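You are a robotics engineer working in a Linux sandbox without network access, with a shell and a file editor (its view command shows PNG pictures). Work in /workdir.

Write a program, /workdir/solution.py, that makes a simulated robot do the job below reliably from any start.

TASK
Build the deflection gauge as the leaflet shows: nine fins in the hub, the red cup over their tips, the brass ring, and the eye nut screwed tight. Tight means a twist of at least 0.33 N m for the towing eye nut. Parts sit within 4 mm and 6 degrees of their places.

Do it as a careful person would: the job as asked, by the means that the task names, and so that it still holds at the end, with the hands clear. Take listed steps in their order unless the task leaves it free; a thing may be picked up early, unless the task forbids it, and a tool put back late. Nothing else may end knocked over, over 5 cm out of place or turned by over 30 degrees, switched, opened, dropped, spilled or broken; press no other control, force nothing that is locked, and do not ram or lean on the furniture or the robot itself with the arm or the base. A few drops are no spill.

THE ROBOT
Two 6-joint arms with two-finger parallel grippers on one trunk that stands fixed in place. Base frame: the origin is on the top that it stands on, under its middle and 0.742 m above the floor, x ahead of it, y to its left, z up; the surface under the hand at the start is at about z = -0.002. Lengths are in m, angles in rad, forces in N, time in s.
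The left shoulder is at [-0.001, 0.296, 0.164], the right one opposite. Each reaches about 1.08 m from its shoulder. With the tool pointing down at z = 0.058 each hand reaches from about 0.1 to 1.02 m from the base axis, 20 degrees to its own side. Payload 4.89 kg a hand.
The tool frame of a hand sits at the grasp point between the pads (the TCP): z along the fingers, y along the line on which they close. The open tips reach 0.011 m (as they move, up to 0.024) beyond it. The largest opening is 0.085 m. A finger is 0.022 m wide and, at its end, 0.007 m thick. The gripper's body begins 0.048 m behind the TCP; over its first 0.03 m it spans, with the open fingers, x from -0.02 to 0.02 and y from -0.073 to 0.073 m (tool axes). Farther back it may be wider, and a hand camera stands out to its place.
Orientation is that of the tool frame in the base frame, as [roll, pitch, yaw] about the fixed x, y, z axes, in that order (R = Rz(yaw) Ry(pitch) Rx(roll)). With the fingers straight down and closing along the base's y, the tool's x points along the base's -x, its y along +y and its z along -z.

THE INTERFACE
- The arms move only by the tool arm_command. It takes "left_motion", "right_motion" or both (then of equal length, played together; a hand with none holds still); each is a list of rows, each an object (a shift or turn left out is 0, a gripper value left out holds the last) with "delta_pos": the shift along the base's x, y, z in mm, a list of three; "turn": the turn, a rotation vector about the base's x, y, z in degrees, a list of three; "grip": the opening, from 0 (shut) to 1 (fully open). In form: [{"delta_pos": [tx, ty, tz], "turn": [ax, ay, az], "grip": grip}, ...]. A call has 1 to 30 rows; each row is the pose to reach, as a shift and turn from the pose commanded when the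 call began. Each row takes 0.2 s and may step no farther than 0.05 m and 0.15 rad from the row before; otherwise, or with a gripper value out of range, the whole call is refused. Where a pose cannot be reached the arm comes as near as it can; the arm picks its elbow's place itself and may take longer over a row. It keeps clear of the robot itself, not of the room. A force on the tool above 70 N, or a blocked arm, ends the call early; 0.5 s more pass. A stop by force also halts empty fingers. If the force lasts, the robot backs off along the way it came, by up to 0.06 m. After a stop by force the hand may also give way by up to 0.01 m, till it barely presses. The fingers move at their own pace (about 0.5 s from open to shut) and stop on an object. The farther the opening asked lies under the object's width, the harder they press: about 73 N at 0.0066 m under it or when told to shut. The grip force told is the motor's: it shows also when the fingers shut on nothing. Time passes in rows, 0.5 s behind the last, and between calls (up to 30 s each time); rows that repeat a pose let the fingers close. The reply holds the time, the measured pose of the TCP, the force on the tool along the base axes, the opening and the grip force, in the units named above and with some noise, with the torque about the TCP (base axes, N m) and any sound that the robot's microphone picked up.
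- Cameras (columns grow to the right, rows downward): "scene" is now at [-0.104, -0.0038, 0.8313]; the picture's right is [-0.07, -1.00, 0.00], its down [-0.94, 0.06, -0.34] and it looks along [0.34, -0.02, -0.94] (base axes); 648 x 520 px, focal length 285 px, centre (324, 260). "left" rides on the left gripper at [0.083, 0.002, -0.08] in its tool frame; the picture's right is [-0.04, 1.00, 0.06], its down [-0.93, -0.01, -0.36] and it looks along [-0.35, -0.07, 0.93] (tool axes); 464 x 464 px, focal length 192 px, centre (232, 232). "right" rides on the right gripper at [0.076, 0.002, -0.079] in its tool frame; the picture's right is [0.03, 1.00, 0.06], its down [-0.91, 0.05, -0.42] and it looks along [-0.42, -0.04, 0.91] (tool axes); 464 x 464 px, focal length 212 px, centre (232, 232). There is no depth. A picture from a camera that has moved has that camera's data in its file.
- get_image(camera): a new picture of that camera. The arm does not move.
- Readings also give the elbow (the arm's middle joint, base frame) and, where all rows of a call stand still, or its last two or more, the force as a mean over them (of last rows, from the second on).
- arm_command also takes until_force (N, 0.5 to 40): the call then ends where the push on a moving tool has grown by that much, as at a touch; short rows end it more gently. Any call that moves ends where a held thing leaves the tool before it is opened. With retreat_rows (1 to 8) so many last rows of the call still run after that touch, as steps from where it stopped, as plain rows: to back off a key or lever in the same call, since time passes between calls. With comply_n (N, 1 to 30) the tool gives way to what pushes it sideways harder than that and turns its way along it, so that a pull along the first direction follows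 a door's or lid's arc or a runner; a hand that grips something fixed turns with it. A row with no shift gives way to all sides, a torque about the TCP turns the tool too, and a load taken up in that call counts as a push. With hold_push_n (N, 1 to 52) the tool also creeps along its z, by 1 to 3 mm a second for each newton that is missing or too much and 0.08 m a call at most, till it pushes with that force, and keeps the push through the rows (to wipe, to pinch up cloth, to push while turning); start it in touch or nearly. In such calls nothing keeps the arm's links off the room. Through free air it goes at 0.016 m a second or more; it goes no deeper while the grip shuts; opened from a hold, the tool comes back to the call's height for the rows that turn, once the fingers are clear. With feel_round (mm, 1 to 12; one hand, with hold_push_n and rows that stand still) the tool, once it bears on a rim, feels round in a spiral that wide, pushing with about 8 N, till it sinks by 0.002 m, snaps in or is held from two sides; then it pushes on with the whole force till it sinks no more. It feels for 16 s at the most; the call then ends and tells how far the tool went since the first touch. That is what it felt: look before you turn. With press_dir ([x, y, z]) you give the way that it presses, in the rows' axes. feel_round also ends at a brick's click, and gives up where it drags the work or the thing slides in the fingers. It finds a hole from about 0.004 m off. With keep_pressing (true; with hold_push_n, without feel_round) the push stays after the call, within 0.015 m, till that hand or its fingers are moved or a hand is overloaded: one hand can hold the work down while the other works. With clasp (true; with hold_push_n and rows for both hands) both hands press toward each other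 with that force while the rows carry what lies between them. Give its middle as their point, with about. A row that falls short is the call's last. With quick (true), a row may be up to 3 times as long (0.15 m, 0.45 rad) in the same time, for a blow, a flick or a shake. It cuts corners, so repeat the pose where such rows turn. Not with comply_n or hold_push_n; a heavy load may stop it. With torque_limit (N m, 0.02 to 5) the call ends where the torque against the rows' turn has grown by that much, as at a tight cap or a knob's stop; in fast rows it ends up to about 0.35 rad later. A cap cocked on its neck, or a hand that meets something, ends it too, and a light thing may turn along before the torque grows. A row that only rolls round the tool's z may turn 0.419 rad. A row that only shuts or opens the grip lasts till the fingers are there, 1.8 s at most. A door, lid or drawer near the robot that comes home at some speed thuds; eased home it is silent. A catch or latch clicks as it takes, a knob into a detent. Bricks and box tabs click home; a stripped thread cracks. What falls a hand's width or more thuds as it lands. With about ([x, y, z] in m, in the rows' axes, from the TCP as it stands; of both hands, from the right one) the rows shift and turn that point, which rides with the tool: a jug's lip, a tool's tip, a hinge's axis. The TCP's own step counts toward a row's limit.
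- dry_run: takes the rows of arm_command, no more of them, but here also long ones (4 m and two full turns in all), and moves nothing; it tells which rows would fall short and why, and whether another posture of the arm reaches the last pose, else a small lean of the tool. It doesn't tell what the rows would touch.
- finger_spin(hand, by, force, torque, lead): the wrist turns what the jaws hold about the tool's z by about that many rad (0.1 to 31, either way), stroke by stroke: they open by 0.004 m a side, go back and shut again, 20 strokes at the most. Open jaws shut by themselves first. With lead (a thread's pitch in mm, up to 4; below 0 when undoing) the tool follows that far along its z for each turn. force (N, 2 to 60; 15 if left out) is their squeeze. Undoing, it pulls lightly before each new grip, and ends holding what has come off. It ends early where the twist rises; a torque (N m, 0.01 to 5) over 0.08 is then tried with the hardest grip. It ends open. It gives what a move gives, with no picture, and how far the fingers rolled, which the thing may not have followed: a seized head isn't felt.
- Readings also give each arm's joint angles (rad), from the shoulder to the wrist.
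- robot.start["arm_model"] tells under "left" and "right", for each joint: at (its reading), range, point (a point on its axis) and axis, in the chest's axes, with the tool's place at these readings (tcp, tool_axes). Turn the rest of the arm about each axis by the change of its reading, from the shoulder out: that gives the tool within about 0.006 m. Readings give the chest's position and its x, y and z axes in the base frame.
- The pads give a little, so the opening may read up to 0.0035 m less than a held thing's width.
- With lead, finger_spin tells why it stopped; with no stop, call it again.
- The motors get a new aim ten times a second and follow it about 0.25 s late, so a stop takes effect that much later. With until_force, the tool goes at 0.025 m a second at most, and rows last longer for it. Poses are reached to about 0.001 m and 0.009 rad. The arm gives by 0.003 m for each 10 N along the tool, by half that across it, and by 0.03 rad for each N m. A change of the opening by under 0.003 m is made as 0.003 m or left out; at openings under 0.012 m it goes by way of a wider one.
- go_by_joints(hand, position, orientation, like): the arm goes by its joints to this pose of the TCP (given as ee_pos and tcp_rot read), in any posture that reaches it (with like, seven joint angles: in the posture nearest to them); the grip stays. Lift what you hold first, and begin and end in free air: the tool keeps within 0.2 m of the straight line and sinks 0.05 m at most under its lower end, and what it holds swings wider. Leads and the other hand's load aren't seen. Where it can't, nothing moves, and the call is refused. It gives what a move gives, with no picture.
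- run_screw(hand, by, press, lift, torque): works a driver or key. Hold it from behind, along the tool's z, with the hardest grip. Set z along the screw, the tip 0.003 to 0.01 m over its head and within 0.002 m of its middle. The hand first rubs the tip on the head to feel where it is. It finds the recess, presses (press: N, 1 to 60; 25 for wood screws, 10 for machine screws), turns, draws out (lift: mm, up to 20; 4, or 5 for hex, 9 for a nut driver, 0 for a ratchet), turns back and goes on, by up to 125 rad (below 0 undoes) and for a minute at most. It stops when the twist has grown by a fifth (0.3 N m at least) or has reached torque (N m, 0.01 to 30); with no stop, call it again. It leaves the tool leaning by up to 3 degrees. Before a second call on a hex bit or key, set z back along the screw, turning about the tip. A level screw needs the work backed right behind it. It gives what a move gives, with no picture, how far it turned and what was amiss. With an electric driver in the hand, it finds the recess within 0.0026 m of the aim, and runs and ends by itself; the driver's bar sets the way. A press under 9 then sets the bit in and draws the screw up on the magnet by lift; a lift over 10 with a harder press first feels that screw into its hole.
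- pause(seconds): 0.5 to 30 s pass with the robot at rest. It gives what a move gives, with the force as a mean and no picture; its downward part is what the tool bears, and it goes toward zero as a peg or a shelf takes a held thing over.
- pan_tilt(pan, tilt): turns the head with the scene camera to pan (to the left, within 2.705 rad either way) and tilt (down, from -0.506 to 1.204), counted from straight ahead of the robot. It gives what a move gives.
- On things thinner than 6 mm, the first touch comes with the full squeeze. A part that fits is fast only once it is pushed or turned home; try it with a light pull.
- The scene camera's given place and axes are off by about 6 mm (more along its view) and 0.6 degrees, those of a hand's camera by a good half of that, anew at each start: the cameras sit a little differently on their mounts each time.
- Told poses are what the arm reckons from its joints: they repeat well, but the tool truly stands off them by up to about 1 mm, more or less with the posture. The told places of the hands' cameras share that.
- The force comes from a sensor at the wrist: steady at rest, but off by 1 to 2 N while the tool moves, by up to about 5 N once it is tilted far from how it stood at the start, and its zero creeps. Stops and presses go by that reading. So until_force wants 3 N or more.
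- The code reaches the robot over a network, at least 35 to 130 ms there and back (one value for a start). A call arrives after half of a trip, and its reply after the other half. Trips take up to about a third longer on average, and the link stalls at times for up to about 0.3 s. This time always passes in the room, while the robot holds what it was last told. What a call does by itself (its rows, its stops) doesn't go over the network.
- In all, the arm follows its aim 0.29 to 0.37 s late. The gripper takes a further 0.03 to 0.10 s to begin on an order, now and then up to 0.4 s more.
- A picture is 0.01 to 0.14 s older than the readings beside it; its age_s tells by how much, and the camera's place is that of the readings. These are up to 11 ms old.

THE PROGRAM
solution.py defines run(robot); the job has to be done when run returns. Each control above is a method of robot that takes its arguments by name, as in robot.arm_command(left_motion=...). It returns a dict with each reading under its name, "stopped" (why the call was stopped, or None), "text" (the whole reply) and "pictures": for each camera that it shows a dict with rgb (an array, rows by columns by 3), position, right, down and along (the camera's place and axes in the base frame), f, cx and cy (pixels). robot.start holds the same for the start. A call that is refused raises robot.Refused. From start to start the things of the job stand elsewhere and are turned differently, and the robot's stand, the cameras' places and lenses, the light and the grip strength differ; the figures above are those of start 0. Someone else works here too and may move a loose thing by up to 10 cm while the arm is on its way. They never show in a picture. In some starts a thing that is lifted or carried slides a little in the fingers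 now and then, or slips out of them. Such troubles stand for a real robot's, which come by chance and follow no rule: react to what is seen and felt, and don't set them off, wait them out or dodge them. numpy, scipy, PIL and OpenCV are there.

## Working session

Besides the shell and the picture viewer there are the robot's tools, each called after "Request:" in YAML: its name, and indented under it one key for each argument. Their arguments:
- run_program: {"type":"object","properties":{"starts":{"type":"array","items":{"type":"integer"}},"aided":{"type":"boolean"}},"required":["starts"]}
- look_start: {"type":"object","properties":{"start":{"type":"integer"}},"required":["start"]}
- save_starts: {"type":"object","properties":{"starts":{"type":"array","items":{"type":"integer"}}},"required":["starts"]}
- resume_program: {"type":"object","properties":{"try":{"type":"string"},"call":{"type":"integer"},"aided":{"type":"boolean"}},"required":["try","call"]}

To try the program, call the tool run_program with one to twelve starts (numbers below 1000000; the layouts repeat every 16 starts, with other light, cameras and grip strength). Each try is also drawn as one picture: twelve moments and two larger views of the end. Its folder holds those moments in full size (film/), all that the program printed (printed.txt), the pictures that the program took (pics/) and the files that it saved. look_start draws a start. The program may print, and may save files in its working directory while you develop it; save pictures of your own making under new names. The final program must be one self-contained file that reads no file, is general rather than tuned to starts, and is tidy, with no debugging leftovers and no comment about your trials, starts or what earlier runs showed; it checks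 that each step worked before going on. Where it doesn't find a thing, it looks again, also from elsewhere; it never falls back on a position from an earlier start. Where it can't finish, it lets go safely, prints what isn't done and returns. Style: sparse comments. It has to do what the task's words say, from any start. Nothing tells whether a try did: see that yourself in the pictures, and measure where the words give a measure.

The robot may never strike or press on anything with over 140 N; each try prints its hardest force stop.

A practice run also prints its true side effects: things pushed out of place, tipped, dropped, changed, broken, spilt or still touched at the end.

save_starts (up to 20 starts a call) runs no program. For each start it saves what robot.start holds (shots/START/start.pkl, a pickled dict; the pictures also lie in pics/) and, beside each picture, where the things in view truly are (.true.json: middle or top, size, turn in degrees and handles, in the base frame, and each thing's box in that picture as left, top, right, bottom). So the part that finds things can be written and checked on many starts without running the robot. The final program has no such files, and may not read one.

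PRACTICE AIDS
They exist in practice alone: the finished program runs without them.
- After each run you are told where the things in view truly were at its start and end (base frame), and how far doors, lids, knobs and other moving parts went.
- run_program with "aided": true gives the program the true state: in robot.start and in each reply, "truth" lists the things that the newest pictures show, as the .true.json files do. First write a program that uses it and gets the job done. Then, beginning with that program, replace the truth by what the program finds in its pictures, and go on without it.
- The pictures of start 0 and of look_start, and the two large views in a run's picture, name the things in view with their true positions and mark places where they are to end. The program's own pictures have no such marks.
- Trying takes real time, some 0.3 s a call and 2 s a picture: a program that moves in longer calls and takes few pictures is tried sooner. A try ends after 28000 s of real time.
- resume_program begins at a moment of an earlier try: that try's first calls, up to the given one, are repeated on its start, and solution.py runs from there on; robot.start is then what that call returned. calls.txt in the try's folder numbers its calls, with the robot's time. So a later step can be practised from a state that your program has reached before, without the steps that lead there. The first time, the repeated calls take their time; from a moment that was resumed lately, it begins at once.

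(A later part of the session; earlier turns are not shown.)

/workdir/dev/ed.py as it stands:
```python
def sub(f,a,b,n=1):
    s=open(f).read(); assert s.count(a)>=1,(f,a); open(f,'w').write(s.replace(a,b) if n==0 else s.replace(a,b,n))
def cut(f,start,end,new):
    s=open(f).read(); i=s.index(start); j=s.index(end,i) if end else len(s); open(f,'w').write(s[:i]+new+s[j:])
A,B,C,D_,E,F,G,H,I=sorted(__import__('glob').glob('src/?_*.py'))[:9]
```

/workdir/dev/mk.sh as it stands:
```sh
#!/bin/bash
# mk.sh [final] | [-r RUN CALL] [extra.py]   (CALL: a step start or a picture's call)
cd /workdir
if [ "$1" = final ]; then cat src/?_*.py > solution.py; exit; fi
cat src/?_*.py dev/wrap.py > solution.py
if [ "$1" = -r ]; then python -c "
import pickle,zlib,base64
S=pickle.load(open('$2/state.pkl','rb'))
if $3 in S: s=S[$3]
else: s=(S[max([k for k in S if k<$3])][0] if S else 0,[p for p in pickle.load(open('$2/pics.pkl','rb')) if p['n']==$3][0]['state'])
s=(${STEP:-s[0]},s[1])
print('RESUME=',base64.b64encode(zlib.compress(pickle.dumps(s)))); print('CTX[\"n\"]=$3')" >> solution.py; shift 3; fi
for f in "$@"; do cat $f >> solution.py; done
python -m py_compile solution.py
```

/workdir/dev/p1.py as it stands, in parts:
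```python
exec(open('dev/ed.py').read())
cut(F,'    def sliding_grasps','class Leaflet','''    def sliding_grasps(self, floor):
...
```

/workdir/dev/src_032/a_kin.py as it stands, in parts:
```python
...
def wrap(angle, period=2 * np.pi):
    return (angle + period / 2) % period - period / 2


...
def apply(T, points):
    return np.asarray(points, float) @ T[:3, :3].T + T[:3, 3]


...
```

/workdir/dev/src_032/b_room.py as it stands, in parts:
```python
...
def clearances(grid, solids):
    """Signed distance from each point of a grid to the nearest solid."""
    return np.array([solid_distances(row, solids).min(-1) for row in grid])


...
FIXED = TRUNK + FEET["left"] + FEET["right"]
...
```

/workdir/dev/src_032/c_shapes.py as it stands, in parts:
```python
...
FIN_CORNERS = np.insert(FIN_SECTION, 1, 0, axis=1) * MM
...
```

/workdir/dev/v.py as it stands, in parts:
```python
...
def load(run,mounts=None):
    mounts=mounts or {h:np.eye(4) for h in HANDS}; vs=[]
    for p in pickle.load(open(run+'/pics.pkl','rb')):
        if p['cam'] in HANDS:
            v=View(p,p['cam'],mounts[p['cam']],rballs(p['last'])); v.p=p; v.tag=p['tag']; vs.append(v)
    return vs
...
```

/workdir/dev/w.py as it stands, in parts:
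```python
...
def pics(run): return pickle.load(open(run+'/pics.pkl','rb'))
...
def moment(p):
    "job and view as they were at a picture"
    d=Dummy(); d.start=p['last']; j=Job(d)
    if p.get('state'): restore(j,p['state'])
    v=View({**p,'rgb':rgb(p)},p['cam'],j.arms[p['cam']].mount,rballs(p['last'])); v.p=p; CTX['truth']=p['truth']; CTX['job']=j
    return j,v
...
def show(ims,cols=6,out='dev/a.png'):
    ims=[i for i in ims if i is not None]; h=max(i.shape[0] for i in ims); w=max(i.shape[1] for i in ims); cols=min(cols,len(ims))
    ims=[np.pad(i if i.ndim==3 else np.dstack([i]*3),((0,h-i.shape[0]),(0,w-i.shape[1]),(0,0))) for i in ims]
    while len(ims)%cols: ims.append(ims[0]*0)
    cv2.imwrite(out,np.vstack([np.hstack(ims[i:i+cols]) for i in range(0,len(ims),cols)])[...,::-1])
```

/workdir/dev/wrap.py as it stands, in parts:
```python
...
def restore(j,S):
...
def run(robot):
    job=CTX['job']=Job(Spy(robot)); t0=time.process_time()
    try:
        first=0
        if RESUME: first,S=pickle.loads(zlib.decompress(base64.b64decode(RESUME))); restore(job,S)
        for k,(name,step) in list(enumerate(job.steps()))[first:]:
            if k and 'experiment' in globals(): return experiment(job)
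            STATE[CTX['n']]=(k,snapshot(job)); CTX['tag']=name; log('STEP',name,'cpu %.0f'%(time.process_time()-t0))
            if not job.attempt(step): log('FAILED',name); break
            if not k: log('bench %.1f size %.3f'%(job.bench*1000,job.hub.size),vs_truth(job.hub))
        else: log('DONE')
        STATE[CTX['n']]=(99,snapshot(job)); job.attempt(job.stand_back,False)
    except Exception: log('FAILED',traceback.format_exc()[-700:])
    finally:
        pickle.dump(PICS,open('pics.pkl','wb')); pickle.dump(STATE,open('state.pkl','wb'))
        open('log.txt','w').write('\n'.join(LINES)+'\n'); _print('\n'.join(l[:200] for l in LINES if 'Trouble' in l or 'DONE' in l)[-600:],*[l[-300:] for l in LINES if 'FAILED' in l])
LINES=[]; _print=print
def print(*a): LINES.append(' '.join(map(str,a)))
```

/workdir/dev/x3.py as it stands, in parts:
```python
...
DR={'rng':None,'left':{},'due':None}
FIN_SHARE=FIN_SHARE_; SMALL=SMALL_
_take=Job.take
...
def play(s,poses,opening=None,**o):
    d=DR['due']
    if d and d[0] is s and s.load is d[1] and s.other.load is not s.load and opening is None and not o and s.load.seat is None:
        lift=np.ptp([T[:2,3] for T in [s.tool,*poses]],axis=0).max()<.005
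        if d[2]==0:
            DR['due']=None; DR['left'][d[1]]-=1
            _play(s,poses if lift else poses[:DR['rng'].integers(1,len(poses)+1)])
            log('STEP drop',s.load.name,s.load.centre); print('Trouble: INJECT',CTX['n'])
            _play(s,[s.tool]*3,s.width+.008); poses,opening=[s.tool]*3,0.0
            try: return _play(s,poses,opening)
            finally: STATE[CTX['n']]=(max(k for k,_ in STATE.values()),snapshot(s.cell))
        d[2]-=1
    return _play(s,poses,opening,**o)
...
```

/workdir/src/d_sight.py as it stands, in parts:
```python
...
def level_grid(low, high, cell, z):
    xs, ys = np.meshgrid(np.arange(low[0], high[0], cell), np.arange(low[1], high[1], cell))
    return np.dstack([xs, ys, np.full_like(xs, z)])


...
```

```bash
cd /workdir && sed -i "s/; print('Trouble: INJECT',CTX\['n'\])//" dev/x3.py && python - <<'EOF'
exec(open('dev/ed.py').read())
sub('dev/wrap.py',"""_print('\\n'.join(l[:200] for l in LINES if 'Trouble' in l or 'DONE' in l)[-600:]""","""_print('slips',sum('slipped out' in l for l in LINES),'leant',sum('leant on' in l for l in LINES),' '.join(l[8:200] for l in LINES if ('Trouble' in l and 'slipped out' not in l) or 'DONE' in l)[-400:]""")
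EOF
sed 's/FIN_SHARE_/0.25/; s/SMALL_/1/' dev/x3.py > /tmp/x3a.py; bash dev/mk.sh /tmp/x3a.py; tail -3 dev/wrap.py | cut -c1-300
```

```text
        open('log.txt','w').write('\n'.join(LINES)+'\n'); _print('slips',sum('slipped out' in l for l in LINES),'leant',sum('leant on' in l for l in LINES),' '.join(l[8:200] for l in LINES if ('Trouble' in l and 'slipped out' not in l) or 'DONE' in l)[-400:],*[l[-300:] for l in LINES if 'FAILED' in 
LINES=[]; _print=print
def print(*a): LINES.append(' '.join(map(str,a)))
```

Request:
run_program:
  starts: [65,66,67,68,69,70,71,72,73,74,75,77]
  aided: true

```text
start 65: the program ran to its end; ended at 1266 s after 596 calls; force stops 0; side effects: none; picture: runs/033_start65/film.png
truly, at the start (base frame, m): gauge hub and shaft middle [0.158, 0.007, 0.104], turned 157.0 degrees; gauge fin middle [0.186, 0.372, 0.086], turned 5.0 degrees; gauge fin middle [0.19, 0.328, 0.086], turned 5.0 degrees; gauge fin middle [0.195, 0.283, 0.086], turned 5.0 degrees; gauge fin middle [0.199, 0.239, 0.086], turned 5.0 degrees; gauge fin middle [0.203, 0.195, 0.086], turned 5.0 degrees; gauge fin middle [0.176, -0.123, 0.086], turned 15.0 degrees; gauge fin middle [0.188, -0.166, 0.086], turned 15.0 degrees; gauge fin middle [0.199, -0.21, 0.086], turned 15.0 degrees; gauge fin middle [0.21, -0.253, 0.086], turned 15.0 degrees; red fin cup middle [0.03, 0.221, 0.012], turned -69.0 degrees; brass thrust ring middle [0.043, -0.23, 0.001], turned 119.0 degrees; towing eye nut middle [0.25, -0.312, 0.006], turned -153.0 degrees; duct tape middle [0.535, -0.386, 0.02], turned -65.0 degrees; leaflet middle [0.412, -0.036, 0.12], turned -87.0 degrees; wooden fin holder middle [0.178, -0.192, 0.013], turned -75.0 degrees
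truly, at the end (base frame, m): gauge hub and shaft middle [0.189, 0.012, 0.104], turned 156.0 degrees; gauge fin middle [0.157, -0.019, 0.086], turned -135.0 degrees; gauge fin middle [0.184, -0.033, 0.086], turned -95.0 degrees; gauge fin middle [0.145, 0.009, 0.086], turned -175.0 degrees; gauge fin middle [0.178, 0.056, 0.086], turned 105.0 degrees; gauge fin middle [0.209, 0.053, 0.086], turned 67.0 degrees; gauge fin middle [0.233, 0.0, 0.086], turned -14.0 degrees; gauge fin middle [0.231, 0.032, 0.086], turned 25.0 degrees; gauge fin middle [0.215, -0.026, 0.086], turned -55.0 degrees; gauge fin middle [0.153, 0.039, 0.086], turned 145.0 degrees; red fin cup middle [0.19, 0.012, 0.173], turned -104.0 degrees; brass thrust ring middle [0.19, 0.011, 0.194], turned 127.0 degrees; towing eye nut middle [0.189, 0.012, 0.231], turned -117.0 degrees; leaflet middle [0.44, -0.031, 0.12], turned -80.0 degrees; wooden fin holder middle [0.179, 0.282, 0.013], turned -85.0 degrees; wooden fin holder middle [0.178, -0.192, 0.013], turned -75.0 degrees
slips 4 leant 0  the fin was missed by the fingers. 2.2 DONE

start 66: the program ran to its end; ended at 1082 s after 567 calls; force stops 0; side effects: none; picture: runs/033_start66/film.png
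truly, at the start (base frame, m): gauge hub and shaft middle [0.193, 0.017, 0.097], turned -164.0 degrees; gauge fin middle [0.161, 0.319, 0.08], turned 1.0 degrees; gauge fin middle [0.164, 0.278, 0.08], turned 3.0 degrees; gauge fin middle [0.166, 0.237, 0.08], turned 3.0 degrees; gauge fin middle [0.168, 0.196, 0.08], turned 3.0 degrees; gauge fin middle [0.17, 0.155, 0.08], turned 3.0 degrees; gauge fin middle [0.28, -0.082, 0.08], turned -22.0 degrees; gauge fin middle [0.264, -0.12, 0.08], turned -22.0 degrees; gauge fin middle [0.248, -0.158, 0.08], turned -22.0 degrees; gauge fin middle [0.233, -0.196, 0.08], turned -22.0 degrees; red fin cup middle [0.038, 0.184, 0.012], turned 132.0 degrees; brass thrust ring middle [0.177, -0.247, 0.002], turned 150.0 degrees; towing eye nut middle [0.072, -0.204, 0.007], turned 5.0 degrees; leaflet middle [0.458, 0.05, 0.122], turned -71.0 degrees; duct tape middle [0.519, -0.526, 0.019], turned -109.0 degrees; wooden fin holder middle [0.243, -0.133, 0.013], turned -112.0 degrees
truly, at the end (base frame, m): gauge hub and shaft middle [0.272, 0.017, 0.097], turned -171.0 degrees; gauge fin middle [0.311, 0.03, 0.08], turned 19.0 degrees; gauge fin middle [0.293, -0.02, 0.08], turned -61.0 degrees; gauge fin middle [0.311, 0.001, 0.08], turned -22.0 degrees; gauge fin middle [0.231, 0.018, 0.08], turned 178.0 degrees; gauge fin middle [0.294, 0.053, 0.08], turned 59.0 degrees; gauge fin middle [0.266, 0.058, 0.08], turned 99.0 degrees; gauge fin middle [0.241, 0.044, 0.08], turned 138.0 degrees; gauge fin middle [0.239, -0.01, 0.08], turned -141.0 degrees; gauge fin middle [0.264, -0.024, 0.08], turned -101.0 degrees; red fin cup middle [0.272, 0.016, 0.16], turned -69.0 degrees; brass thrust ring middle [0.272, 0.016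, 0.18], turned 170.0 degrees; towing eye nut middle [0.272, 0.017, 0.222], turned 65.0 degrees; leaflet middle [0.458, 0.05, 0.122], turned -71.0 degrees; wooden fin holder middle [0.153, 0.246, 0.013], turned -87.0 degrees; wooden fin holder middle [0.242, -0.131, 0.013], turned -114.0 degrees
slips 5 leant 0 the hub had to make way for the red cup.  no free hand can get at the fin on the hub.  no free hand can get at the fin on the hub.  no free hand can get at the fin on the hub.  no free hand can get at the fin on the hub.  no free hand can get at the fin on the hub.  no free hand can get at the fin on the hub.  no free hand can get at the fin on the hub.  no free hand can get at the fin on the hub.  561 1064.2 FAILED tightening the eye nut

start 67: the program ran to its end; ended at 1325 s after 602 calls; force stops 1, the hardest at 76 N; side effects: none; picture: runs/033_start67/film.png
truly, at the start (base frame, m): gauge hub and shaft middle [0.148, 0.101, 0.094], turned 149.0 degrees; gauge fin middle [0.171, -0.162, 0.076], turned 167.0 degrees; gauge fin middle [0.181, -0.121, 0.076], turned 167.0 degrees; gauge fin middle [0.19, -0.08, 0.076], turned 167.0 degrees; gauge fin middle [0.2, -0.039, 0.076], turned 167.0 degrees; gauge fin middle [0.21, 0.002, 0.076], turned 164.0 degrees; gauge fin middle [0.204, 0.183, 0.076], turned 167.0 degrees; gauge fin middle [0.214, 0.224, 0.076], turned 167.0 degrees; gauge fin middle [0.223, 0.265, 0.076], turned 167.0 degrees; gauge fin middle [0.232, 0.306, 0.076], turned 167.0 degrees; red fin cup middle [0.015, 0.255, 0.006], turned -177.0 degrees; brass thrust ring middle [0.11, -0.229, -0.004], turned 70.0 degrees; towing eye nut middle [0.276, -0.224, 0.001], turned -34.0 degrees; leaflet middle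 [0.435, 0.053, 0.12], turned -93.0 degrees; enamel mug middle [0.579, 0.449, 0.029], turned -94.0 degrees; wooden fin holder middle [0.205, -0.083, 0.007], turned 77.0 degrees
truly, at the end (base frame, m): gauge hub and shaft middle [0.148, 0.102, 0.094], turned 146.0 degrees; gauge fin middle [0.106, 0.106, 0.076], turned 176.0 degrees; gauge fin middle [0.113, 0.078, 0.076], turned -145.0 degrees; gauge fin middle [0.173, 0.137, 0.076], turned 55.0 degrees; gauge fin middle [0.187, 0.084, 0.076], turned -25.0 degrees; gauge fin middle [0.137, 0.06, 0.076], turned -105.0 degrees; gauge fin middle [0.167, 0.063, 0.076], turned -65.0 degrees; gauge fin middle [0.189, 0.114, 0.076], turned 18.0 degrees; gauge fin middle [0.145, 0.144, 0.076], turned 96.0 degrees; gauge fin middle [0.118, 0.132, 0.076], turned 136.0 degrees; red fin cup middle [0.148, 0.101, 0.159], turned 150.0 degrees; brass thrust ring middle [0.148, 0.102, 0.179], turned 83.0 degrees; towing eye nut middle [0.148, 0.102, 0.213], turned 126.0 degrees; leaflet middle [0.435, 0.053, 0.12], turned -93.0 degrees; wooden fin holder middle [0.233, 0.241, 0.007], turned 77.0 degrees; wooden fin holder middle [0.205, -0.083, 0.007], turned 77.0 degrees
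slips 4 leant 0  the left arm was held up on its way.  the fin had to be slid into the open. 0.2 DONE

start 68: the program ran to its end; ended at 1279 s after 615 calls; force stops 0; side effects: none; picture: runs/033_start68/film.png
truly, at the start (base frame, m): gauge hub and shaft middle [0.13, 0.126, 0.088], turned 2.0 degrees; gauge fin middle [0.183, -0.15, 0.072], turned -140.0 degrees; gauge fin middle [0.158, -0.12, 0.072], turned -140.0 degrees; gauge fin middle [0.133, -0.091, 0.072], turned -140.0 degrees; gauge fin middle [0.107, -0.061, 0.072], turned -140.0 degrees; gauge fin middle [0.082, -0.032, 0.072], turned -140.0 degrees; gauge fin middle [0.202, 0.248, 0.072], turned 177.0 degrees; gauge fin middle [0.205, 0.286, 0.072], turned 177.0 degrees; gauge fin middle [0.207, 0.325, 0.072], turned 177.0 degrees; gauge fin middle [0.209, 0.364, 0.072], turned 177.0 degrees; red fin cup middle [0.092, 0.293, 0.007], turned -133.0 degrees; brass thrust ring middle [0.268, -0.088, -0.002], turned 0.0 degrees; towing eye nut middle [0.062, -0.241, 0.003], turned -142.0 degrees; leaflet middle [0.458, 0.065, 0.134], turned -96.0 degrees; wooden fin holder middle [0.22, 0.305, 0.008], turned 87.0 degrees; wooden fin holder middle [0.143, -0.082, 0.008], turned 130.0 degrees
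truly, at the end (base frame, m): gauge hub and shaft middle [0.132, 0.127, 0.088], turned -2.0 degrees; gauge fin middle [0.106, 0.098, 0.072], turned -131.0 degrees; gauge fin middle [0.093, 0.122, 0.072], turned -172.0 degrees; gauge fin middle [0.13, 0.088, 0.072], turned -92.0 degrees; gauge fin middle [0.17, 0.119, 0.072], turned -12.0 degrees; gauge fin middle [0.146, 0.164, 0.072], turned 68.0 degrees; gauge fin middle [0.119, 0.164, 0.072], turned 108.0 degrees; gauge fin middle [0.098, 0.148, 0.072], turned 148.0 degrees; gauge fin middle [0.156, 0.097, 0.072], turned -50.0 degrees; gauge fin middle [0.166, 0.146, 0.072], turned 28.0 degrees; red fin cup middle [0.131, 0.127, 0.147], turned -77.0 degrees; brass thrust ring middle [0.131, 0.127, 0.166], turned 24.0 degrees; towing eye nut middle [0.131, 0.127, 0.198], turned -87.0 degrees; leaflet middle [0.458, 0.065, 0.134], turned -96.0 degrees; wooden fin holder middle [0.143, -0.082, 0.008], turned 130.0 degrees; wooden fin holder middle [0.22, 0.305, 0.008], turned 87.0 degrees
slips 4 leant 0  the eye nut had to be slid into the open. 4.4 DONE

start 69: the program ran to its end; ended at 1614 s after 722 calls; force stops 0; side effects: none; picture: runs/033_start69/film.png
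truly, at the start (base frame, m): gauge hub and shaft middle [0.126, -0.012, 0.098], turned -4.0 degrees; gauge fin middle [0.234, 0.257, 0.081], turned -6.0 degrees; gauge fin middle [0.23, 0.216, 0.081], turned -6.0 degrees; gauge fin middle [0.226, 0.175, 0.081], turned -6.0 degrees; gauge fin middle [0.222, 0.134, 0.081], turned -6.0 degrees; gauge fin middle [0.218, 0.093, 0.081], turned -6.0 degrees; gauge fin middle [0.153, -0.084, 0.081], turned -23.0 degrees; gauge fin middle [0.137, -0.122, 0.081], turned -23.0 degrees; gauge fin middle [0.121, -0.16, 0.081], turned -23.0 degrees; gauge fin middle [0.104, -0.197, 0.081], turned -23.0 degrees; brass thrust ring middle [-0.03, -0.181, 0.003], turned 76.0 degrees; towing eye nut middle [0.216, -0.098, 0.008], turned 10.0 degrees; leaflet middle [0.4, 0.074, 0.133], turned -86.0 degrees; duct tape middle [0.472, -0.435, 0.024], turned -68.0 degrees; penetrating oil can middle [0.585, -0.829, 0.079], turned -71.0 degrees
truly, at the end (base frame, m): gauge hub and shaft middle [0.189, 0.03, 0.098], turned -7.0 degrees; gauge fin middle [0.158, 0.002, 0.081], turned -137.0 degrees; gauge fin middle [0.147, 0.028, 0.081], turned -177.0 degrees; gauge fin middle [0.156, 0.055, 0.081], turned 143.0 degrees; gauge fin middle [0.207, 0.068, 0.081], turned 65.0 degrees; gauge fin middle [0.227, 0.046, 0.081], turned 23.0 degrees; gauge fin middle [0.229, 0.017, 0.081], turned -18.0 degrees; gauge fin middle [0.211, -0.005, 0.081], turned -58.0 degrees; gauge fin middle [0.18, 0.071, 0.081], turned 103.0 degrees; gauge fin middle [0.183, -0.011, 0.081], turned -98.0 degrees; red fin cup middle [0.189, 0.03, 0.161], turned 141.0 degrees; brass thrust ring middle [0.189, 0.029, 0.18], turned 97.0 degrees; towing eye nut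 middle [0.189, 0.03, 0.214], turned 87.0 degrees; leaflet middle [0.402, 0.075, 0.133], turned -85.0 degrees; wooden fin holder middle [0.211, 0.177, 0.013], turned -96.0 degrees; wooden fin holder middle [0.113, -0.14, 0.013], turned -113.0 degrees
slips 6 leant 0 0.3 DONE

start 70: the program ran to its end; ended at 1361 s after 624 calls; force stops 0; side effects: none; picture: runs/033_start70/film.png
truly, at the start (base frame, m): gauge hub and shaft middle [0.163, 0.067, 0.105], turned 71.0 degrees; gauge fin middle [0.24, -0.295, 0.087], turned -161.0 degrees; gauge fin middle [0.225, -0.252, 0.087], turned -161.0 degrees; gauge fin middle [0.21, -0.21, 0.087], turned -161.0 degrees; gauge fin middle [0.196, -0.167, 0.087], turned -161.0 degrees; gauge fin middle [0.181, -0.124, 0.087], turned -161.0 degrees; gauge fin middle [0.156, 0.198, 0.087], turned -179.0 degrees; gauge fin middle [0.156, 0.243, 0.087], turned -179.0 degrees; gauge fin middle [0.164, 0.288, 0.09], turned -179.0 degrees; gauge fin middle [0.155, 0.333, 0.087], turned -179.0 degrees; red fin cup middle [-0.014, 0.115, 0.011], turned 136.0 degrees; brass thrust ring middle [-0.044, -0.248, 0.001], turned 108.0 degrees; towing eye nut middle [0.075, -0.208, 0.006], turned -145.0 degrees; wooden fin holder middle [0.226, -0.204, 0.012], turned 109.0 degrees; wooden fin holder middle [0.17, 0.266, 0.013], turned 91.0 degrees; leaflet middle [0.406, 0.082, 0.119], turned -97.0 degrees
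truly, at the end (base frame, m): gauge hub and shaft middle [0.169, 0.08, 0.105], turned 71.0 degrees; gauge fin middle [0.212, 0.096, 0.087], turned 21.0 degrees; gauge fin middle [0.213, 0.065, 0.087], turned -19.0 degrees; gauge fin middle [0.193, 0.04, 0.087], turned -59.0 degrees; gauge fin middle [0.162, 0.034, 0.087], turned -99.0 degrees; gauge fin middle [0.072, 0.126, -0.002], turned 121.0 degrees; gauge fin middle [0.043, 0.193, 0.002], turned 15.0 degrees; gauge fin middle [0.133, 0.108, 0.087], turned 141.0 degrees; gauge fin middle [0.161, 0.125, 0.087], turned 101.0 degrees; red fin cup middle [-0.023, 0.117, 0.011], turned 134.0 degrees; brass thrust ring middle [-0.044, -0.248, 0.001], turned 108.0 degrees; towing eye nut middle [0.075, -0.208, 0.006], turned -145.0 degrees; wooden fin holder middle [0.226, -0.204, 0.012], turned 109.0 degrees; wooden fin holder middle [0.179, 0.268, 0.012], turned 89.0 degrees
slips 3 leant 7  the fin had to be slid into the open.  the fin was missed by the fingers.  the fin was missed by the fingers.  the fin was missed by the fingers.  no hand can get at the fin.  no hand can get at the fin.  no hand can get at the fin.  no hand can get at the fin.  no hand can get at the fin.  622 1335.8 FAILED fin 8

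start 71: the program ran to its end; ended at 1346 s after 549 calls; force stops 1, the hardest at 70 N; side effects: none; picture: runs/033_start71/film.png
truly, at the start (base frame, m): gauge hub and shaft middle [0.091, 0.19, 0.103], turned 115.0 degrees; gauge fin middle [0.237, 0.521, 0.084], turned -14.0 degrees; gauge fin middle [0.226, 0.477, 0.084], turned -14.0 degrees; gauge fin middle [0.215, 0.433, 0.084], turned -14.0 degrees; gauge fin middle [0.205, 0.39, 0.084], turned -14.0 degrees; gauge fin middle [0.194, 0.346, 0.084], turned -14.0 degrees; gauge fin middle [0.154, 0.0, 0.084], turned -2.0 degrees; gauge fin middle [0.152, -0.044, 0.084], turned -2.0 degrees; gauge fin middle [0.15, -0.089, 0.084], turned -2.0 degrees; gauge fin middle [0.148, -0.134, 0.084], turned -2.0 degrees; red fin cup middle [0.037, 0.297, 0.01], turned 89.0 degrees; brass thrust ring middle [-0.004, -0.137, -0.001], turned -33.0 degrees; towing eye nut middle [0.295, -0.047, 0.004], turned 103.0 degrees; duct tape middle [0.552, -0.25, 0.017], turned -121.0 degrees; wooden fin holder middle [0.2, 0.437, 0.011], turned -104.0 degrees; penetrating oil can middle [0.597, -0.666, 0.07], turned -70.0 degrees
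truly, at the end (base frame, m): gauge hub and shaft middle [0.15, 0.11, 0.103], turned 115.0 degrees; gauge fin middle [0.138, 0.154, 0.084], turned 105.0 degrees; gauge fin middle [0.105, 0.106, 0.084], turned -175.0 degrees; gauge fin middle [0.113, 0.136, 0.084], turned 145.0 degrees; gauge fin middle [0.17, 0.151, 0.084], turned 65.0 degrees; gauge fin middle [0.192, 0.129, 0.084], turned 25.0 degrees; gauge fin middle [0.195, 0.098, 0.084], turned -15.0 degrees; gauge fin middle [0.303, 0.214, -0.004], turned 13.0 degrees; gauge fin middle [0.308, -0.108, -0.004], turned -78.0 degrees; gauge fin middle [0.509, -0.052, -0.004], turned -101.0 degrees; red fin cup middle [0.037, 0.297, 0.01], turned 89.0 degrees; brass thrust ring middle [-0.004, -0.137, -0.001], turned -33.0 degrees; towing eye nut middle [0.295, -0.047, 0.004], turned 103.0 degrees; leaflet middle [0.436, 0.23, 0.123], turned -91.0 degrees; wooden fin holder middle [0.133, -0.068, 0.011], turned -93.0 degrees
slips 3 leant 0  the fin has shifted.  the fin was missed by the fingers.  the fin had to be slid into the open.  the fin is no longer where it was.  no hand can get at the fin.  no hand can get at the fin.  no hand can get at the fin.  no hand can get at the fin.  no hand can get at the fin.  no hand can get at the fin.  547 1313.4 FAILED fin 7

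start 72: the program ran to its end; ended at 3262 s after 1422 calls; force stops 0; side effects: mandrel cup on the floor; picture: runs/033_start72/film.png
truly, at the start (base frame, m): gauge hub and shaft middle [0.115, -0.025, 0.096], turned -175.0 degrees; gauge fin middle [0.237, -0.029, 0.08], turned 5.0 degrees; gauge fin middle [0.241, -0.069, 0.08], turned 5.0 degrees; gauge fin middle [0.244, -0.109, 0.08], turned 5.0 degrees; gauge fin middle [0.248, -0.149, 0.08], turned 5.0 degrees; gauge fin middle [0.252, -0.189, 0.08], turned 5.0 degrees; gauge fin middle [0.188, 0.287, 0.08], turned -11.0 degrees; gauge fin middle [0.18, 0.247, 0.08], turned -11.0 degrees; gauge fin middle [0.173, 0.208, 0.08], turned -11.0 degrees; gauge fin middle [0.165, 0.168, 0.08], turned -11.0 degrees; red fin cup middle [-0.058, 0.208, 0.012], turned 100.0 degrees; brass thrust ring middle [0.309, -0.255, 0.003], turned -51.0 degrees; towing eye nut middle [0.159, -0.285, 0.008], turned 86.0 degrees; leaflet middle [0.432, 0.079, 0.139], turned -87.0 degrees; duct tape middle [0.562, -0.381, 0.022], turned -133.0 degrees
truly, at the end (base frame, m): gauge hub and shaft middle [0.18, 0.06, 0.096], turned -175.0 degrees; gauge fin middle [0.177, 0.102, 0.08], turned 95.0 degrees; gauge fin middle [0.151, 0.09, 0.08], turned 134.0 degrees; gauge fin middle [0.146, 0.036, 0.08], turned -145.0 degrees; gauge fin middle [0.217, 0.043, 0.08], turned -25.0 degrees; gauge fin middle [0.198, 0.022, 0.08], turned -65.0 degrees; gauge fin middle [0.17, 0.02, 0.08], turned -105.0 degrees; gauge fin middle [0.139, 0.064, 0.08], turned 174.0 degrees; gauge fin middle [0.204, 0.093, 0.08], turned 55.0 degrees; brass thrust ring middle [0.309, -0.255, 0.003], turned -51.0 degrees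; enamel mug middle [0.425, 0.597, 0.04], turned -31.0 degrees
slips 6 leant 0  the red cup is nowhere to be seen.  the red cup is nowhere to be seen.  the red cup is nowhere to be seen.  the red cup is nowhere to be seen.  the red cup is nowhere to be seen.  the red cup is nowhere to be seen.  the red cup is nowhere to be seen.  the red cup is nowhere to be seen. 1418 3248.6 FAILED the red cup

start 73: the program ran to its end; ended at 1820 s after 813 calls; force stops 0; side effects: mandrel eye was dropped, not set down; mandrel fin was dropped, not set down; mandrel ring was dropped, not set down; picture: runs/033_start73/film.png
truly, at the start (base frame, m): gauge hub and shaft middle [0.113, 0.0, 0.096], turned 178.0 degrees; gauge fin middle [0.246, -0.368, 0.079], turned 178.0 degrees; gauge fin middle [0.247, -0.328, 0.079], turned 178.0 degrees; gauge fin middle [0.248, -0.288, 0.079], turned 178.0 degrees; gauge fin middle [0.249, -0.248, 0.079], turned 178.0 degrees; gauge fin middle [0.25, -0.207, 0.079], turned -179.0 degrees; gauge fin middle [0.198, 0.042, 0.079], turned -172.0 degrees; gauge fin middle [0.193, 0.082, 0.079], turned -172.0 degrees; gauge fin middle [0.187, 0.121, 0.079], turned -172.0 degrees; gauge fin middle [0.182, 0.161, 0.079], turned -172.0 degrees; red fin cup middle [0.011, 0.207, 0.012], turned 173.0 degrees; brass thrust ring middle [-0.022, -0.152, 0.003], turned 87.0 degrees; leaflet middle [0.481, -0.038, 0.132], turned -94.0 degrees; duct tape middle [0.581, -0.453, 0.023], turned -69.0 degrees; wooden fin holder middle [0.262, -0.288, 0.013], turned 88.0 degrees; wooden fin holder middle [0.204, 0.103, 0.013], turned 98.0 degrees
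truly, at the end (base frame, m): gauge hub and shaft middle [0.179, -0.057, 0.096], turned 175.0 degrees; gauge fin middle [0.183, -0.016, 0.079], turned 85.0 degrees; gauge fin middle [0.22, -0.054, 0.079], turned 5.0 degrees; gauge fin middle [0.207, -0.027, 0.079], turned 47.0 degrees; gauge fin middle [0.161, -0.094, 0.079], turned -116.0 degrees; gauge fin middle [0.141, -0.073, 0.079], turned -156.0 degrees; gauge fin middle [0.156, -0.022, 0.079], turned 124.0 degrees; gauge fin middle [0.14, -0.045, 0.079], turned 165.0 degrees; gauge fin middle [0.19, -0.096, 0.079], turned -75.0 degrees; gauge fin middle [0.212, -0.08, 0.079], turned -35.0 degrees; red fin cup middle [0.179, -0.057, 0.158], turned 125.0 degrees; brass thrust ring middle [0.179, -0.057, 0.177], turned 22.0 degrees; towing eye nut middle [0.179, -0.057, 0.21], turned -161.0 degrees; leaflet middle [0.481, -0.038, 0.132], turned -94.0 degrees; wooden fin holder middle [0.204, 0.103, 0.013], turned 98.0 degrees
slips 6 leant 0  the fin was missed by the fingers.  the fin had to be slid into the open.  the fin had to be slid into the open.  the eye nut had to be slid into the open. 5.5 DONE

start 74: the program ran to its end; ended at 1511 s after 707 calls; force stops 0; side effects: none; picture: runs/033_start74/film.png
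truly, at the start (base frame, m): 
truly, at the end (base frame, m): gauge hub and shaft middle [0.189, -0.009, 0.1], turned 59.0 degrees; gauge fin middle [0.174, -0.051, 0.082], turned -111.0 degrees; gauge fin middle [0.205, -0.051, 0.082], turned -71.0 degrees; gauge fin middle [0.16, 0.026, 0.082], turned 129.0 degrees; gauge fin middle [0.218, 0.026, 0.082], turned 50.0 degrees; gauge fin middle [0.317, 0.092, -0.003], turned 166.0 degrees; gauge fin middle [0.19, 0.036, 0.082], turned 89.0 degrees; gauge fin middle [0.145, -0.001, 0.082], turned 169.0 degrees; gauge fin middle [0.15, -0.031, 0.082], turned -150.0 degrees; gauge fin middle [0.227, -0.031, 0.082], turned -31.0 degrees; red fin cup middle [-0.018, 0.196, 0.01], turned -56.0 degrees; brass thrust ring middle [0.081, -0.233, -0.001], turned 16.0 degrees; towing eye nut middle [0.045, -0.103, 0.004], turned -74.0 degrees; leaflet middle [0.464, -0.061, 0.13], turned -95.0 degrees; wooden fin holder middle [0.204, -0.238, 0.011], turned -89.0 degrees; wooden fin holder middle [0.25, 0.169, 0.011], turned -98.0 degrees
slips 4 leant 0  the fin had to be slid into the open.  the fin had to be slid into the open.  the fin had to be slid into the open.  the fin had to be slid into the open.  the fin had to be slid into the open.  the fin had to be slid into the open.  the fin had to be slid into the open.  the fin had to be slid into the open.  the fin had to be slid into the open.  the fin had to be slid into the open.  705 1507.5 FAILED fin 9

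start 75: the program ran to its end; ended at 1454 s after 626 calls; force stops 0; side effects: none; picture: runs/033_start75/film.png
truly, at the start (base frame, m): 
truly, at the end (base frame, m): gauge hub and shaft middle [0.182, 0.041, 0.094], turned 60.0 degrees; gauge fin middle [0.196, 0.003, 0.077], turned -68.0 degrees; gauge fin middle [0.167, 0.003, 0.077], turned -111.0 degrees; gauge fin middle [0.146, 0.021, 0.077], turned -151.0 degrees; gauge fin middle [0.141, 0.048, 0.077], turned 170.0 degrees; gauge fin middle [0.155, 0.073, 0.077], turned 129.0 degrees; gauge fin middle [0.217, 0.02, 0.077], turned -30.0 degrees; gauge fin middle [0.222, 0.048, 0.077], turned 9.0 degrees; gauge fin middle [0.209, 0.072, 0.077], turned 49.0 degrees; gauge fin middle [0.182, 0.082, 0.077], turned 89.0 degrees; red fin cup middle [0.181, 0.041, 0.155], turned 76.0 degrees; brass thrust ring middle [0.181, 0.041, 0.174], turned -152.0 degrees; towing eye nut middle [0.182, 0.041, 0.207], turned -154.0 degrees; leaflet middle [0.456, 0.031, 0.14], turned -87.0 degrees; wooden fin holder middle [0.177, -0.167, 0.012], turned -92.0 degrees
slips 5 leant 0  there is no free way to the hub with the fin. 0.9 DONE

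start 77: the program ran to its end; ended at 676 s after 299 calls; force stops 0; side effects: mandrel fin on the floor; picture: runs/033_start77/film.png
truly, at the start (base frame, m): gauge hub and shaft middle [0.214, 0.124, 0.091], turned -102.0 degrees; gauge fin middle [0.295, -0.182, 0.075], turned -118.0 degrees; gauge fin middle [0.269, -0.158, 0.075], turned -118.0 degrees; gauge fin middle [0.235, -0.14, 0.075], turned -118.0 degrees; gauge fin middle [0.198, -0.127, 0.075], turned -119.0 degrees; gauge fin middle [0.164, -0.107, 0.075], turned -119.0 degrees; gauge fin middle [0.029, 0.085, 0.075], turned 166.0 degrees; gauge fin middle [0.038, 0.123, 0.075], turned 166.0 degrees; gauge fin middle [0.047, 0.161, 0.075], turned 166.0 degrees; gauge fin middle [0.056, 0.199, 0.075], turned 166.0 degrees; red fin cup middle [0.169, -0.024, 0.01], turned 30.0 degrees; brass thrust ring middle [0.179, 0.286, 0.001], turned 159.0 degrees; towing eye nut middle [0.318, 0.195, 0.005], turned 67.0 degrees
truly, at the end (base frame, m): gauge hub and shaft middle [0.214, 0.124, 0.091], turned -102.0 degrees; gauge fin middle [0.981, 0.089, -0.742], turned -14.0 degrees; gauge fin middle [0.27, -0.159, 0.075], turned -118.0 degrees; gauge fin middle [0.248, 0.102, 0.075], turned -32.0 degrees; gauge fin middle [0.179, 0.105, 0.075], turned -152.0 degrees; gauge fin middle [0.199, 0.087, 0.075], turned -112.0 degrees; gauge fin middle [0.215, 0.163, 0.075], turned 88.0 degrees; gauge fin middle [0.175, 0.132, 0.075], turned 168.0 degrees; gauge fin middle [0.226, 0.086, 0.075], turned -72.0 degrees; gauge fin middle [0.19, 0.155, 0.075], turned 127.0 degrees; red fin cup middle [0.169, -0.024, 0.01], turned 30.0 degrees; brass thrust ring middle [0.179, 0.286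, 0.001], turned 159.0 degrees; towing eye nut middle [0.318, 0.195, 0.005], turned 67.0 degrees; leaflet middle [-0.181, 0.007, 0.12], turned 83.0 degrees
slips 1 leant 0  no hand can get at the fin.  no hand can get at the fin.  no hand can get at the fin.  no hand can get at the fin.  no hand can get at the fin.  no hand can get at the fin.  no hand can get at the fin.  no hand can get at the fin.  297  644.1 FAILED fin 8
```

```bash
cd /workdir; f(){ grep -v " look \| roll \|trim\|slid pic\|sight hub True\|STEP fin\| lower " runs/033_start$1/log.txt | cut -c1-${3:-175} | grep -A${2:-14} "$4"; }; echo 74; f 74 12 175 "had to be slid" | tail -42; echo 67;  f 67 8 220 "STEP drop fin" | head -30
```

```text
74
Trouble: the fin had to be slid into the open.
 471  964.1   find fin worth 0.66 pic 86 [ 0.3362  0.0748 -0.0032] TRUE-own [-0.7  0.2 -1.1] tilt 90/90
 477  985.2   find fin worth 0.65 pic 88 [ 0.336   0.0747 -0.0034] TRUE-own [-0.8  0.3 -0.9] tilt 90/90
 484 1004.6   sight fin True worth 0.72 pic 89 score 0.72 n 128 [-0.9 -0.2 -1.3] [-0.  -0.1  0. ] TRUE-own [0.2 0.6 0.3] tilt 90/90
 486 1009.3  take left fin True cost 2.00 [ 0.337   0.073  -0.0036] w 0.0/0.0 F [1.  0.2 0.2] 33.4
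Trouble: the fin had to be slid into the open.
 503 1041.1   find fin worth 0.75 pic 92 [ 0.3296  0.0521 -0.0039] TRUE-own [0.8 0.8 0.3] tilt 90/90
 510 1065.1   find fin worth 0.66 pic 94 [ 0.3296  0.0524 -0.0038] TRUE-own [0.8 0.8 0. ] tilt 90/90
 515 1080.8   sight fin True worth 0.78 pic 95 score 0.78 n 117 [ 1.  -0.2  1.1] [-0.  0. -0.] TRUE-own [-0.3  1.  -1. ] tilt 90/90
 517 1085.4  take right fin True cost 2.90 [ 0.3285  0.0533 -0.0039] w 0.0/0.0 F [ 1.6 -1.3 -0.8] 37.2
Trouble: the fin had to be slid into the open.
 532 1111.2   find fin worth 0.65 pic 98 [ 0.3265  0.0431 -0.0035] TRUE-own [-0.7  0.5 -1.5] tilt 90/90
 538 1131.9   find fin worth 0.66 pic 100 [ 0.3266  0.0432 -0.0036] TRUE-own [-0.6  0.5 -1.6] tilt 90/90
 542 1144.7   sight fin True worth 0.79 pic 101 score 0.79 n 107 [ 0.  -0.3 -0.7] [ 0.  0. -0.] TRUE-own [-0.6  0.9 -0.9] tilt 90/90
 544 1149.3  take right fin True cost 2.60 [ 0.327   0.0423 -0.0037] w 0.0/0.0 F [ 1.2 -0.6  0. ] 36.9
Trouble: the fin had to be slid into the open.
 559 1171.2   find fin worth 0.67 pic 104 [ 0.3252  0.0366 -0.0031] TRUE-own [-0.9  0.1 -0.9] tilt 90/90
 565 1191.8   find fin worth 0.68 pic 106 [ 0.3253  0.0369 -0.0029] TRUE-own [-0.9 -0.1 -1.2] tilt 90/90
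 570 1206.2   sight fin True worth 0.64 pic 107 score 0.64 n 94 [-0.7 -0.3 -1.2] [ 0.  0. -0.] TRUE-own [-0.3  0.1 -0. ] tilt 90/90
 572 1210.8  take left fin True cost 2.30 [ 0.3253  0.0354 -0.0034] w 0.0/0.0 F [1.1 1.8 0.8] 33.6
Trouble: the fin had to be slid into the open.
 590 1235.3   find fin worth 0.69 pic 110 [ 0.3277  0.0613 -0.0034] TRUE-own [0.8 0.4 0.1] tilt 90/90
 597 1262.2   find fin worth 0.69 pic 112 [ 0.3277  0.0606 -0.0032] TRUE-own [1.  0.3 0.8] tilt 90/89
 601 1274.4   sight fin True worth 0.68 pic 113 score 0.68 n 131 [ 0.  -0.   1.4] [-0.   0.6  0. ] TRUE-own [ 0.2  0.3 -0.3] tilt 90/89
 603 1279.0  take left fin True cost 2.60 [ 0.3269  0.0617 -0.0032] w 0.0/0.0 F [-0.2  1.3 -0.7] 34.0
Trouble: the fin had to be slid into the open.
 618 1302.1   find fin worth 0.75 pic 116 [ 0.3206  0.0663 -0.0031] TRUE-own [0.6 0.2 0.8] tilt 90/89
 625 1324.4   find fin worth 0.70 pic 118 [ 0.3201  0.066  -0.0044] TRUE-own [0.2 1.4 1.3] tilt 90/89
 630 1340.7   sight fin True worth 0.81 pic 119 score 0.81 n 90 [-0.5  0.3  1.4] [0. 0. 0.] TRUE-own [ 0.7  1.1 -0.1] tilt 90/89
 633 1347.1  take left fin True cost 0.30 [ 0.3216  0.067  -0.0043] w 18.8/18.4 F [0.5 1.2 1. ] 45.9
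Trouble: the fin had to be slid into the open.
 651 1375.6   find fin worth 0.58 pic 122 [ 0.3202  0.0958 -0.004 ] TRUE-own [0.1 1.  0.5] tilt 90/89
 660 1407.4   find fin worth 0.62 pic 124 [ 0.3199  0.0952 -0.0027] TRUE-own [-0.  -0.4  1.1] tilt 90/90
 664 1419.9   sight fin True worth 0.79 pic 125 score 0.79 n 71 [-0.  -0.2  0.7] [ 0.  -0.1  0. ] TRUE-own [ 0.1 -0.2  0.4] tilt 90/90
 667 1426.0  take left fin True cost 0.30 [ 0.3205  0.0958 -0.0028] w 18.8/18.4 F [0.7 1.3 1. ] 45.8
Trouble: the fin had to be slid into the open.
 687 1457.2   find fin worth 0.58 pic 128 [ 0.3203  0.1254 -0.0032] TRUE-own [0.3 0.3 0.8] tilt 90/88
 694 1483.2   find fin worth 0.57 pic 130 [ 0.3202  0.1256 -0.0038] TRUE-own [0.2 0.8 0.7] tilt 90/89
 697 1492.9   sight fin True worth 0.85 pic 131 score 0.85 n 83 [-0.1  0.   0.8] [-0.  -0.1 -0. ] TRUE-own [ 0.4  0.8 -0.1] tilt 90/89
 700 1499.1  take left fin True cost 0.30 [ 0.3211  0.1261 -0.0039] w 18.8/18.4 F [0.7 1.6 0.6] 45.6
Trouble: the fin had to be slid into the open.
 705 1507.5 FAILED fin 9
67
 238  488.1 STEP drop fin [0.1321 0.0636 0.3513]
 239  488.1    NOTE heard: thud, thud
Trouble: the fin slipped out of the fingers.
 249  505.9   find fin worth 0.58 pic 50 [ 0.105  -0.032  -0.0079] TRUE-own [0.2 2.  0.4] tilt 90/89
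 257  530.0   find fin worth 0.59 pic 52 [ 0.1053 -0.0323 -0.0067] TRUE-own [0.6 0.7 0.6] tilt 90/90
 262  545.5   sight fin True worth 0.58 pic 53 score 0.58 n 96 [-0.2 -1.1  0. ] [-0.4 -0.2 -0.1] TRUE-own [ 1.4  0.5 -0. ] tilt 0/0
 265  552.1  take right fin True cost 0.00 [ 0.1745 -0.1619  0.0809] w 4.9/4.8 F [-0.5 -0.4  0. ] 27.4
 277  575.5   sight fin True worth 0.60 pic 55 score 0.60 n 100 [ 0.3 -1.1  0. ] [-0.2  0.2  0.2] TRUE-own [1.  0.1 0.2] tilt 0/0
 286  593.9   sight fin True worth 0.52 pic 56 score 0.52 n 98 [ 0.3  0.1 -0.6] [ 0. -0.  0.] TRUE-own [0.3 0.6 1.1] tilt 90/90
```

```bash
cd /workdir && cat >> dev/w.py <<'EOF'
def plan(j,extra=(),K=620):
    "top view of the belief: x up, y left"
    im=np.full((int(.85*K),int(1.2*K),3),255,np.uint8); px=lambda p:np.int32(np.stack([(.6-p[...,1])*K,(.65-p[...,0])*K],-1))
    g=level_grid((-.2,-.6),(.65,.6),.004,0.)
    for S,col in ((j.bounds,(235,235,235)),(FIXED,(170,170,170))):
        m=np.minimum(clearances(g+Z*.03,S),clearances(g+Z*.12,S))<0
        for p in px(g[m]): cv2.circle(im,tuple(map(int,p)),2,col,-1)
    C={'fin':(0,0,200),'hub':(90,90,90),'rack':(160,110,60),'leaflet':(230,220,120),'red cup':(220,0,0),'brass ring':(220,170,0),'eye nut':(0,160,160)}
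    for t in sorted(j.things,key=lambda t:t.name=='fin'):
        for f in px(t.faces): cv2.fillConvexPoly(im,f,C[t.name])
    for t,T in extra: cv2.polylines(im,[px(apply(T,FIN_CORNERS*t.size))],True,(0,180,0))
    return im
def last_state(run):
    P=pics(run); j,v=moment(P[-1]); S=pickle.load(open(run+'/state.pkl','rb')); restore(j,S[max(S)][1]); return j,P
EOF
cat > /tmp/t.py <<'EOF'
exec(open('dev/w.py').read())
show([plan(last_state('runs/033_start%d'%s)[0]) for s in (74,71,70,77)],2)
EOF
python /tmp/t.py; grep -B12 -A6 "held up" runs/033_start67/log.txt | grep -v " look " | cut -c1-200
```

```text
 113  252.8  take right fin True cost 0.20 [0.217  0.2242 0.081 ] w 4.9/4.8 F [-0.7 -0.6 -0.3] 27.9
 119  266.0   sight hub True worth 0.57 pic 28 score 0.57 n 124 [ 0.1 -0.1 -0. ] [ 0.   0.  -0.2] TRUE-own [-0.6  0.8  0.8] tilt 0/0
 119  266.0   slid pic 28 score 0.69 n 82 [-0.8 -0.1  4.1] [ 0.   2.1 -0. ] TRUE-own [ 0.3 -0.2  0.1] tilt 0/0
 123  272.9   slid pic 29 score 0.69 n 86 [ 0.5 -0.5  1. ] [ 0.  -0.1  0. ] TRUE-own [-0.6  0.1  1. ] tilt 0/0
 123  272.9   hold right by left [0.5 0.  1. ] [ 0.  -0.1  0. ] TRUE-own [-0.9  0.1 -0. ] tilt 0/0
 128  279.0   sight hub True worth 0.57 pic 30 score 0.57 n 130 [-0.4  0.2 -0. ] [ 0.   0.  -0.4] TRUE-own [-0.2  0.7  0.8] tilt 0/0
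 128  279.0   trim right pic 30 score 0.68 n 72 [ 0.3  0.  -0.2] [ 0.1 -0.  -0. ] TRUE-own [-0.2  0.3  0. ] tilt 0/0
 130  286.6   lower 1.0 stop True F [-0.2  0.2  1.9] M [-2.8 10.4  3. ]
 133  291.0   sight fin True worth 0.73 pic 31 score 0.73 n 102 [ 0.1 -0.1  0.1] [ 0.   0.  -0.3] TRUE-own [-0.   1.   0.2] tilt 0/0
 133  291.0 STEP fin 5 cpu 80
 138  297.3    NOTE stopped in row 15 (right hand): the force on the tool passed its limit at 76 N (the readings are from after the stop) (hand on the other arm); the commanded pose is now the measure
Trouble: the left arm was held up on its way.
 143  310.1   sight fin True worth 0.62 pic 32 score 0.62 n 79 [ 0.1 -0.3  0.1] [ 0.1 -0.2 -0.1] TRUE-own [ 1.9  0.3 -0.1] tilt 0/0
 146  316.6  take left fin True cost 0.20 [ 0.1936 -0.0812  0.081 ] w 4.9/4.8 F [ 0.   0.  -0.4] 27.9
 152  327.0   sight hub True worth 0.65 pic 33 score 0.65 n 130 [0.1 0.  0.2] [0.  0.  0.5] TRUE-own [-0.3  0.7  0.6] tilt 0/0
 152  327.0   slid pic 33 score 0.65 n 61 [-1.6 -0.6  0.1] [-0.1  0.6 -0. ] TRUE-own [ 0.5 -0.2  0.3] tilt 0/0
 152  327.0   trim left pic 33 score 0.62 n 59 [ 0.1 -0.6 -0. ] [-0.1 -0.  -0. ] TRUE-own [0.4 0.3 0.3] tilt 0/0
 154  335.0   lower 0.4 stop True F [-0.3 -0.1  1.7] M [-13.7   3.5   3. ]
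```

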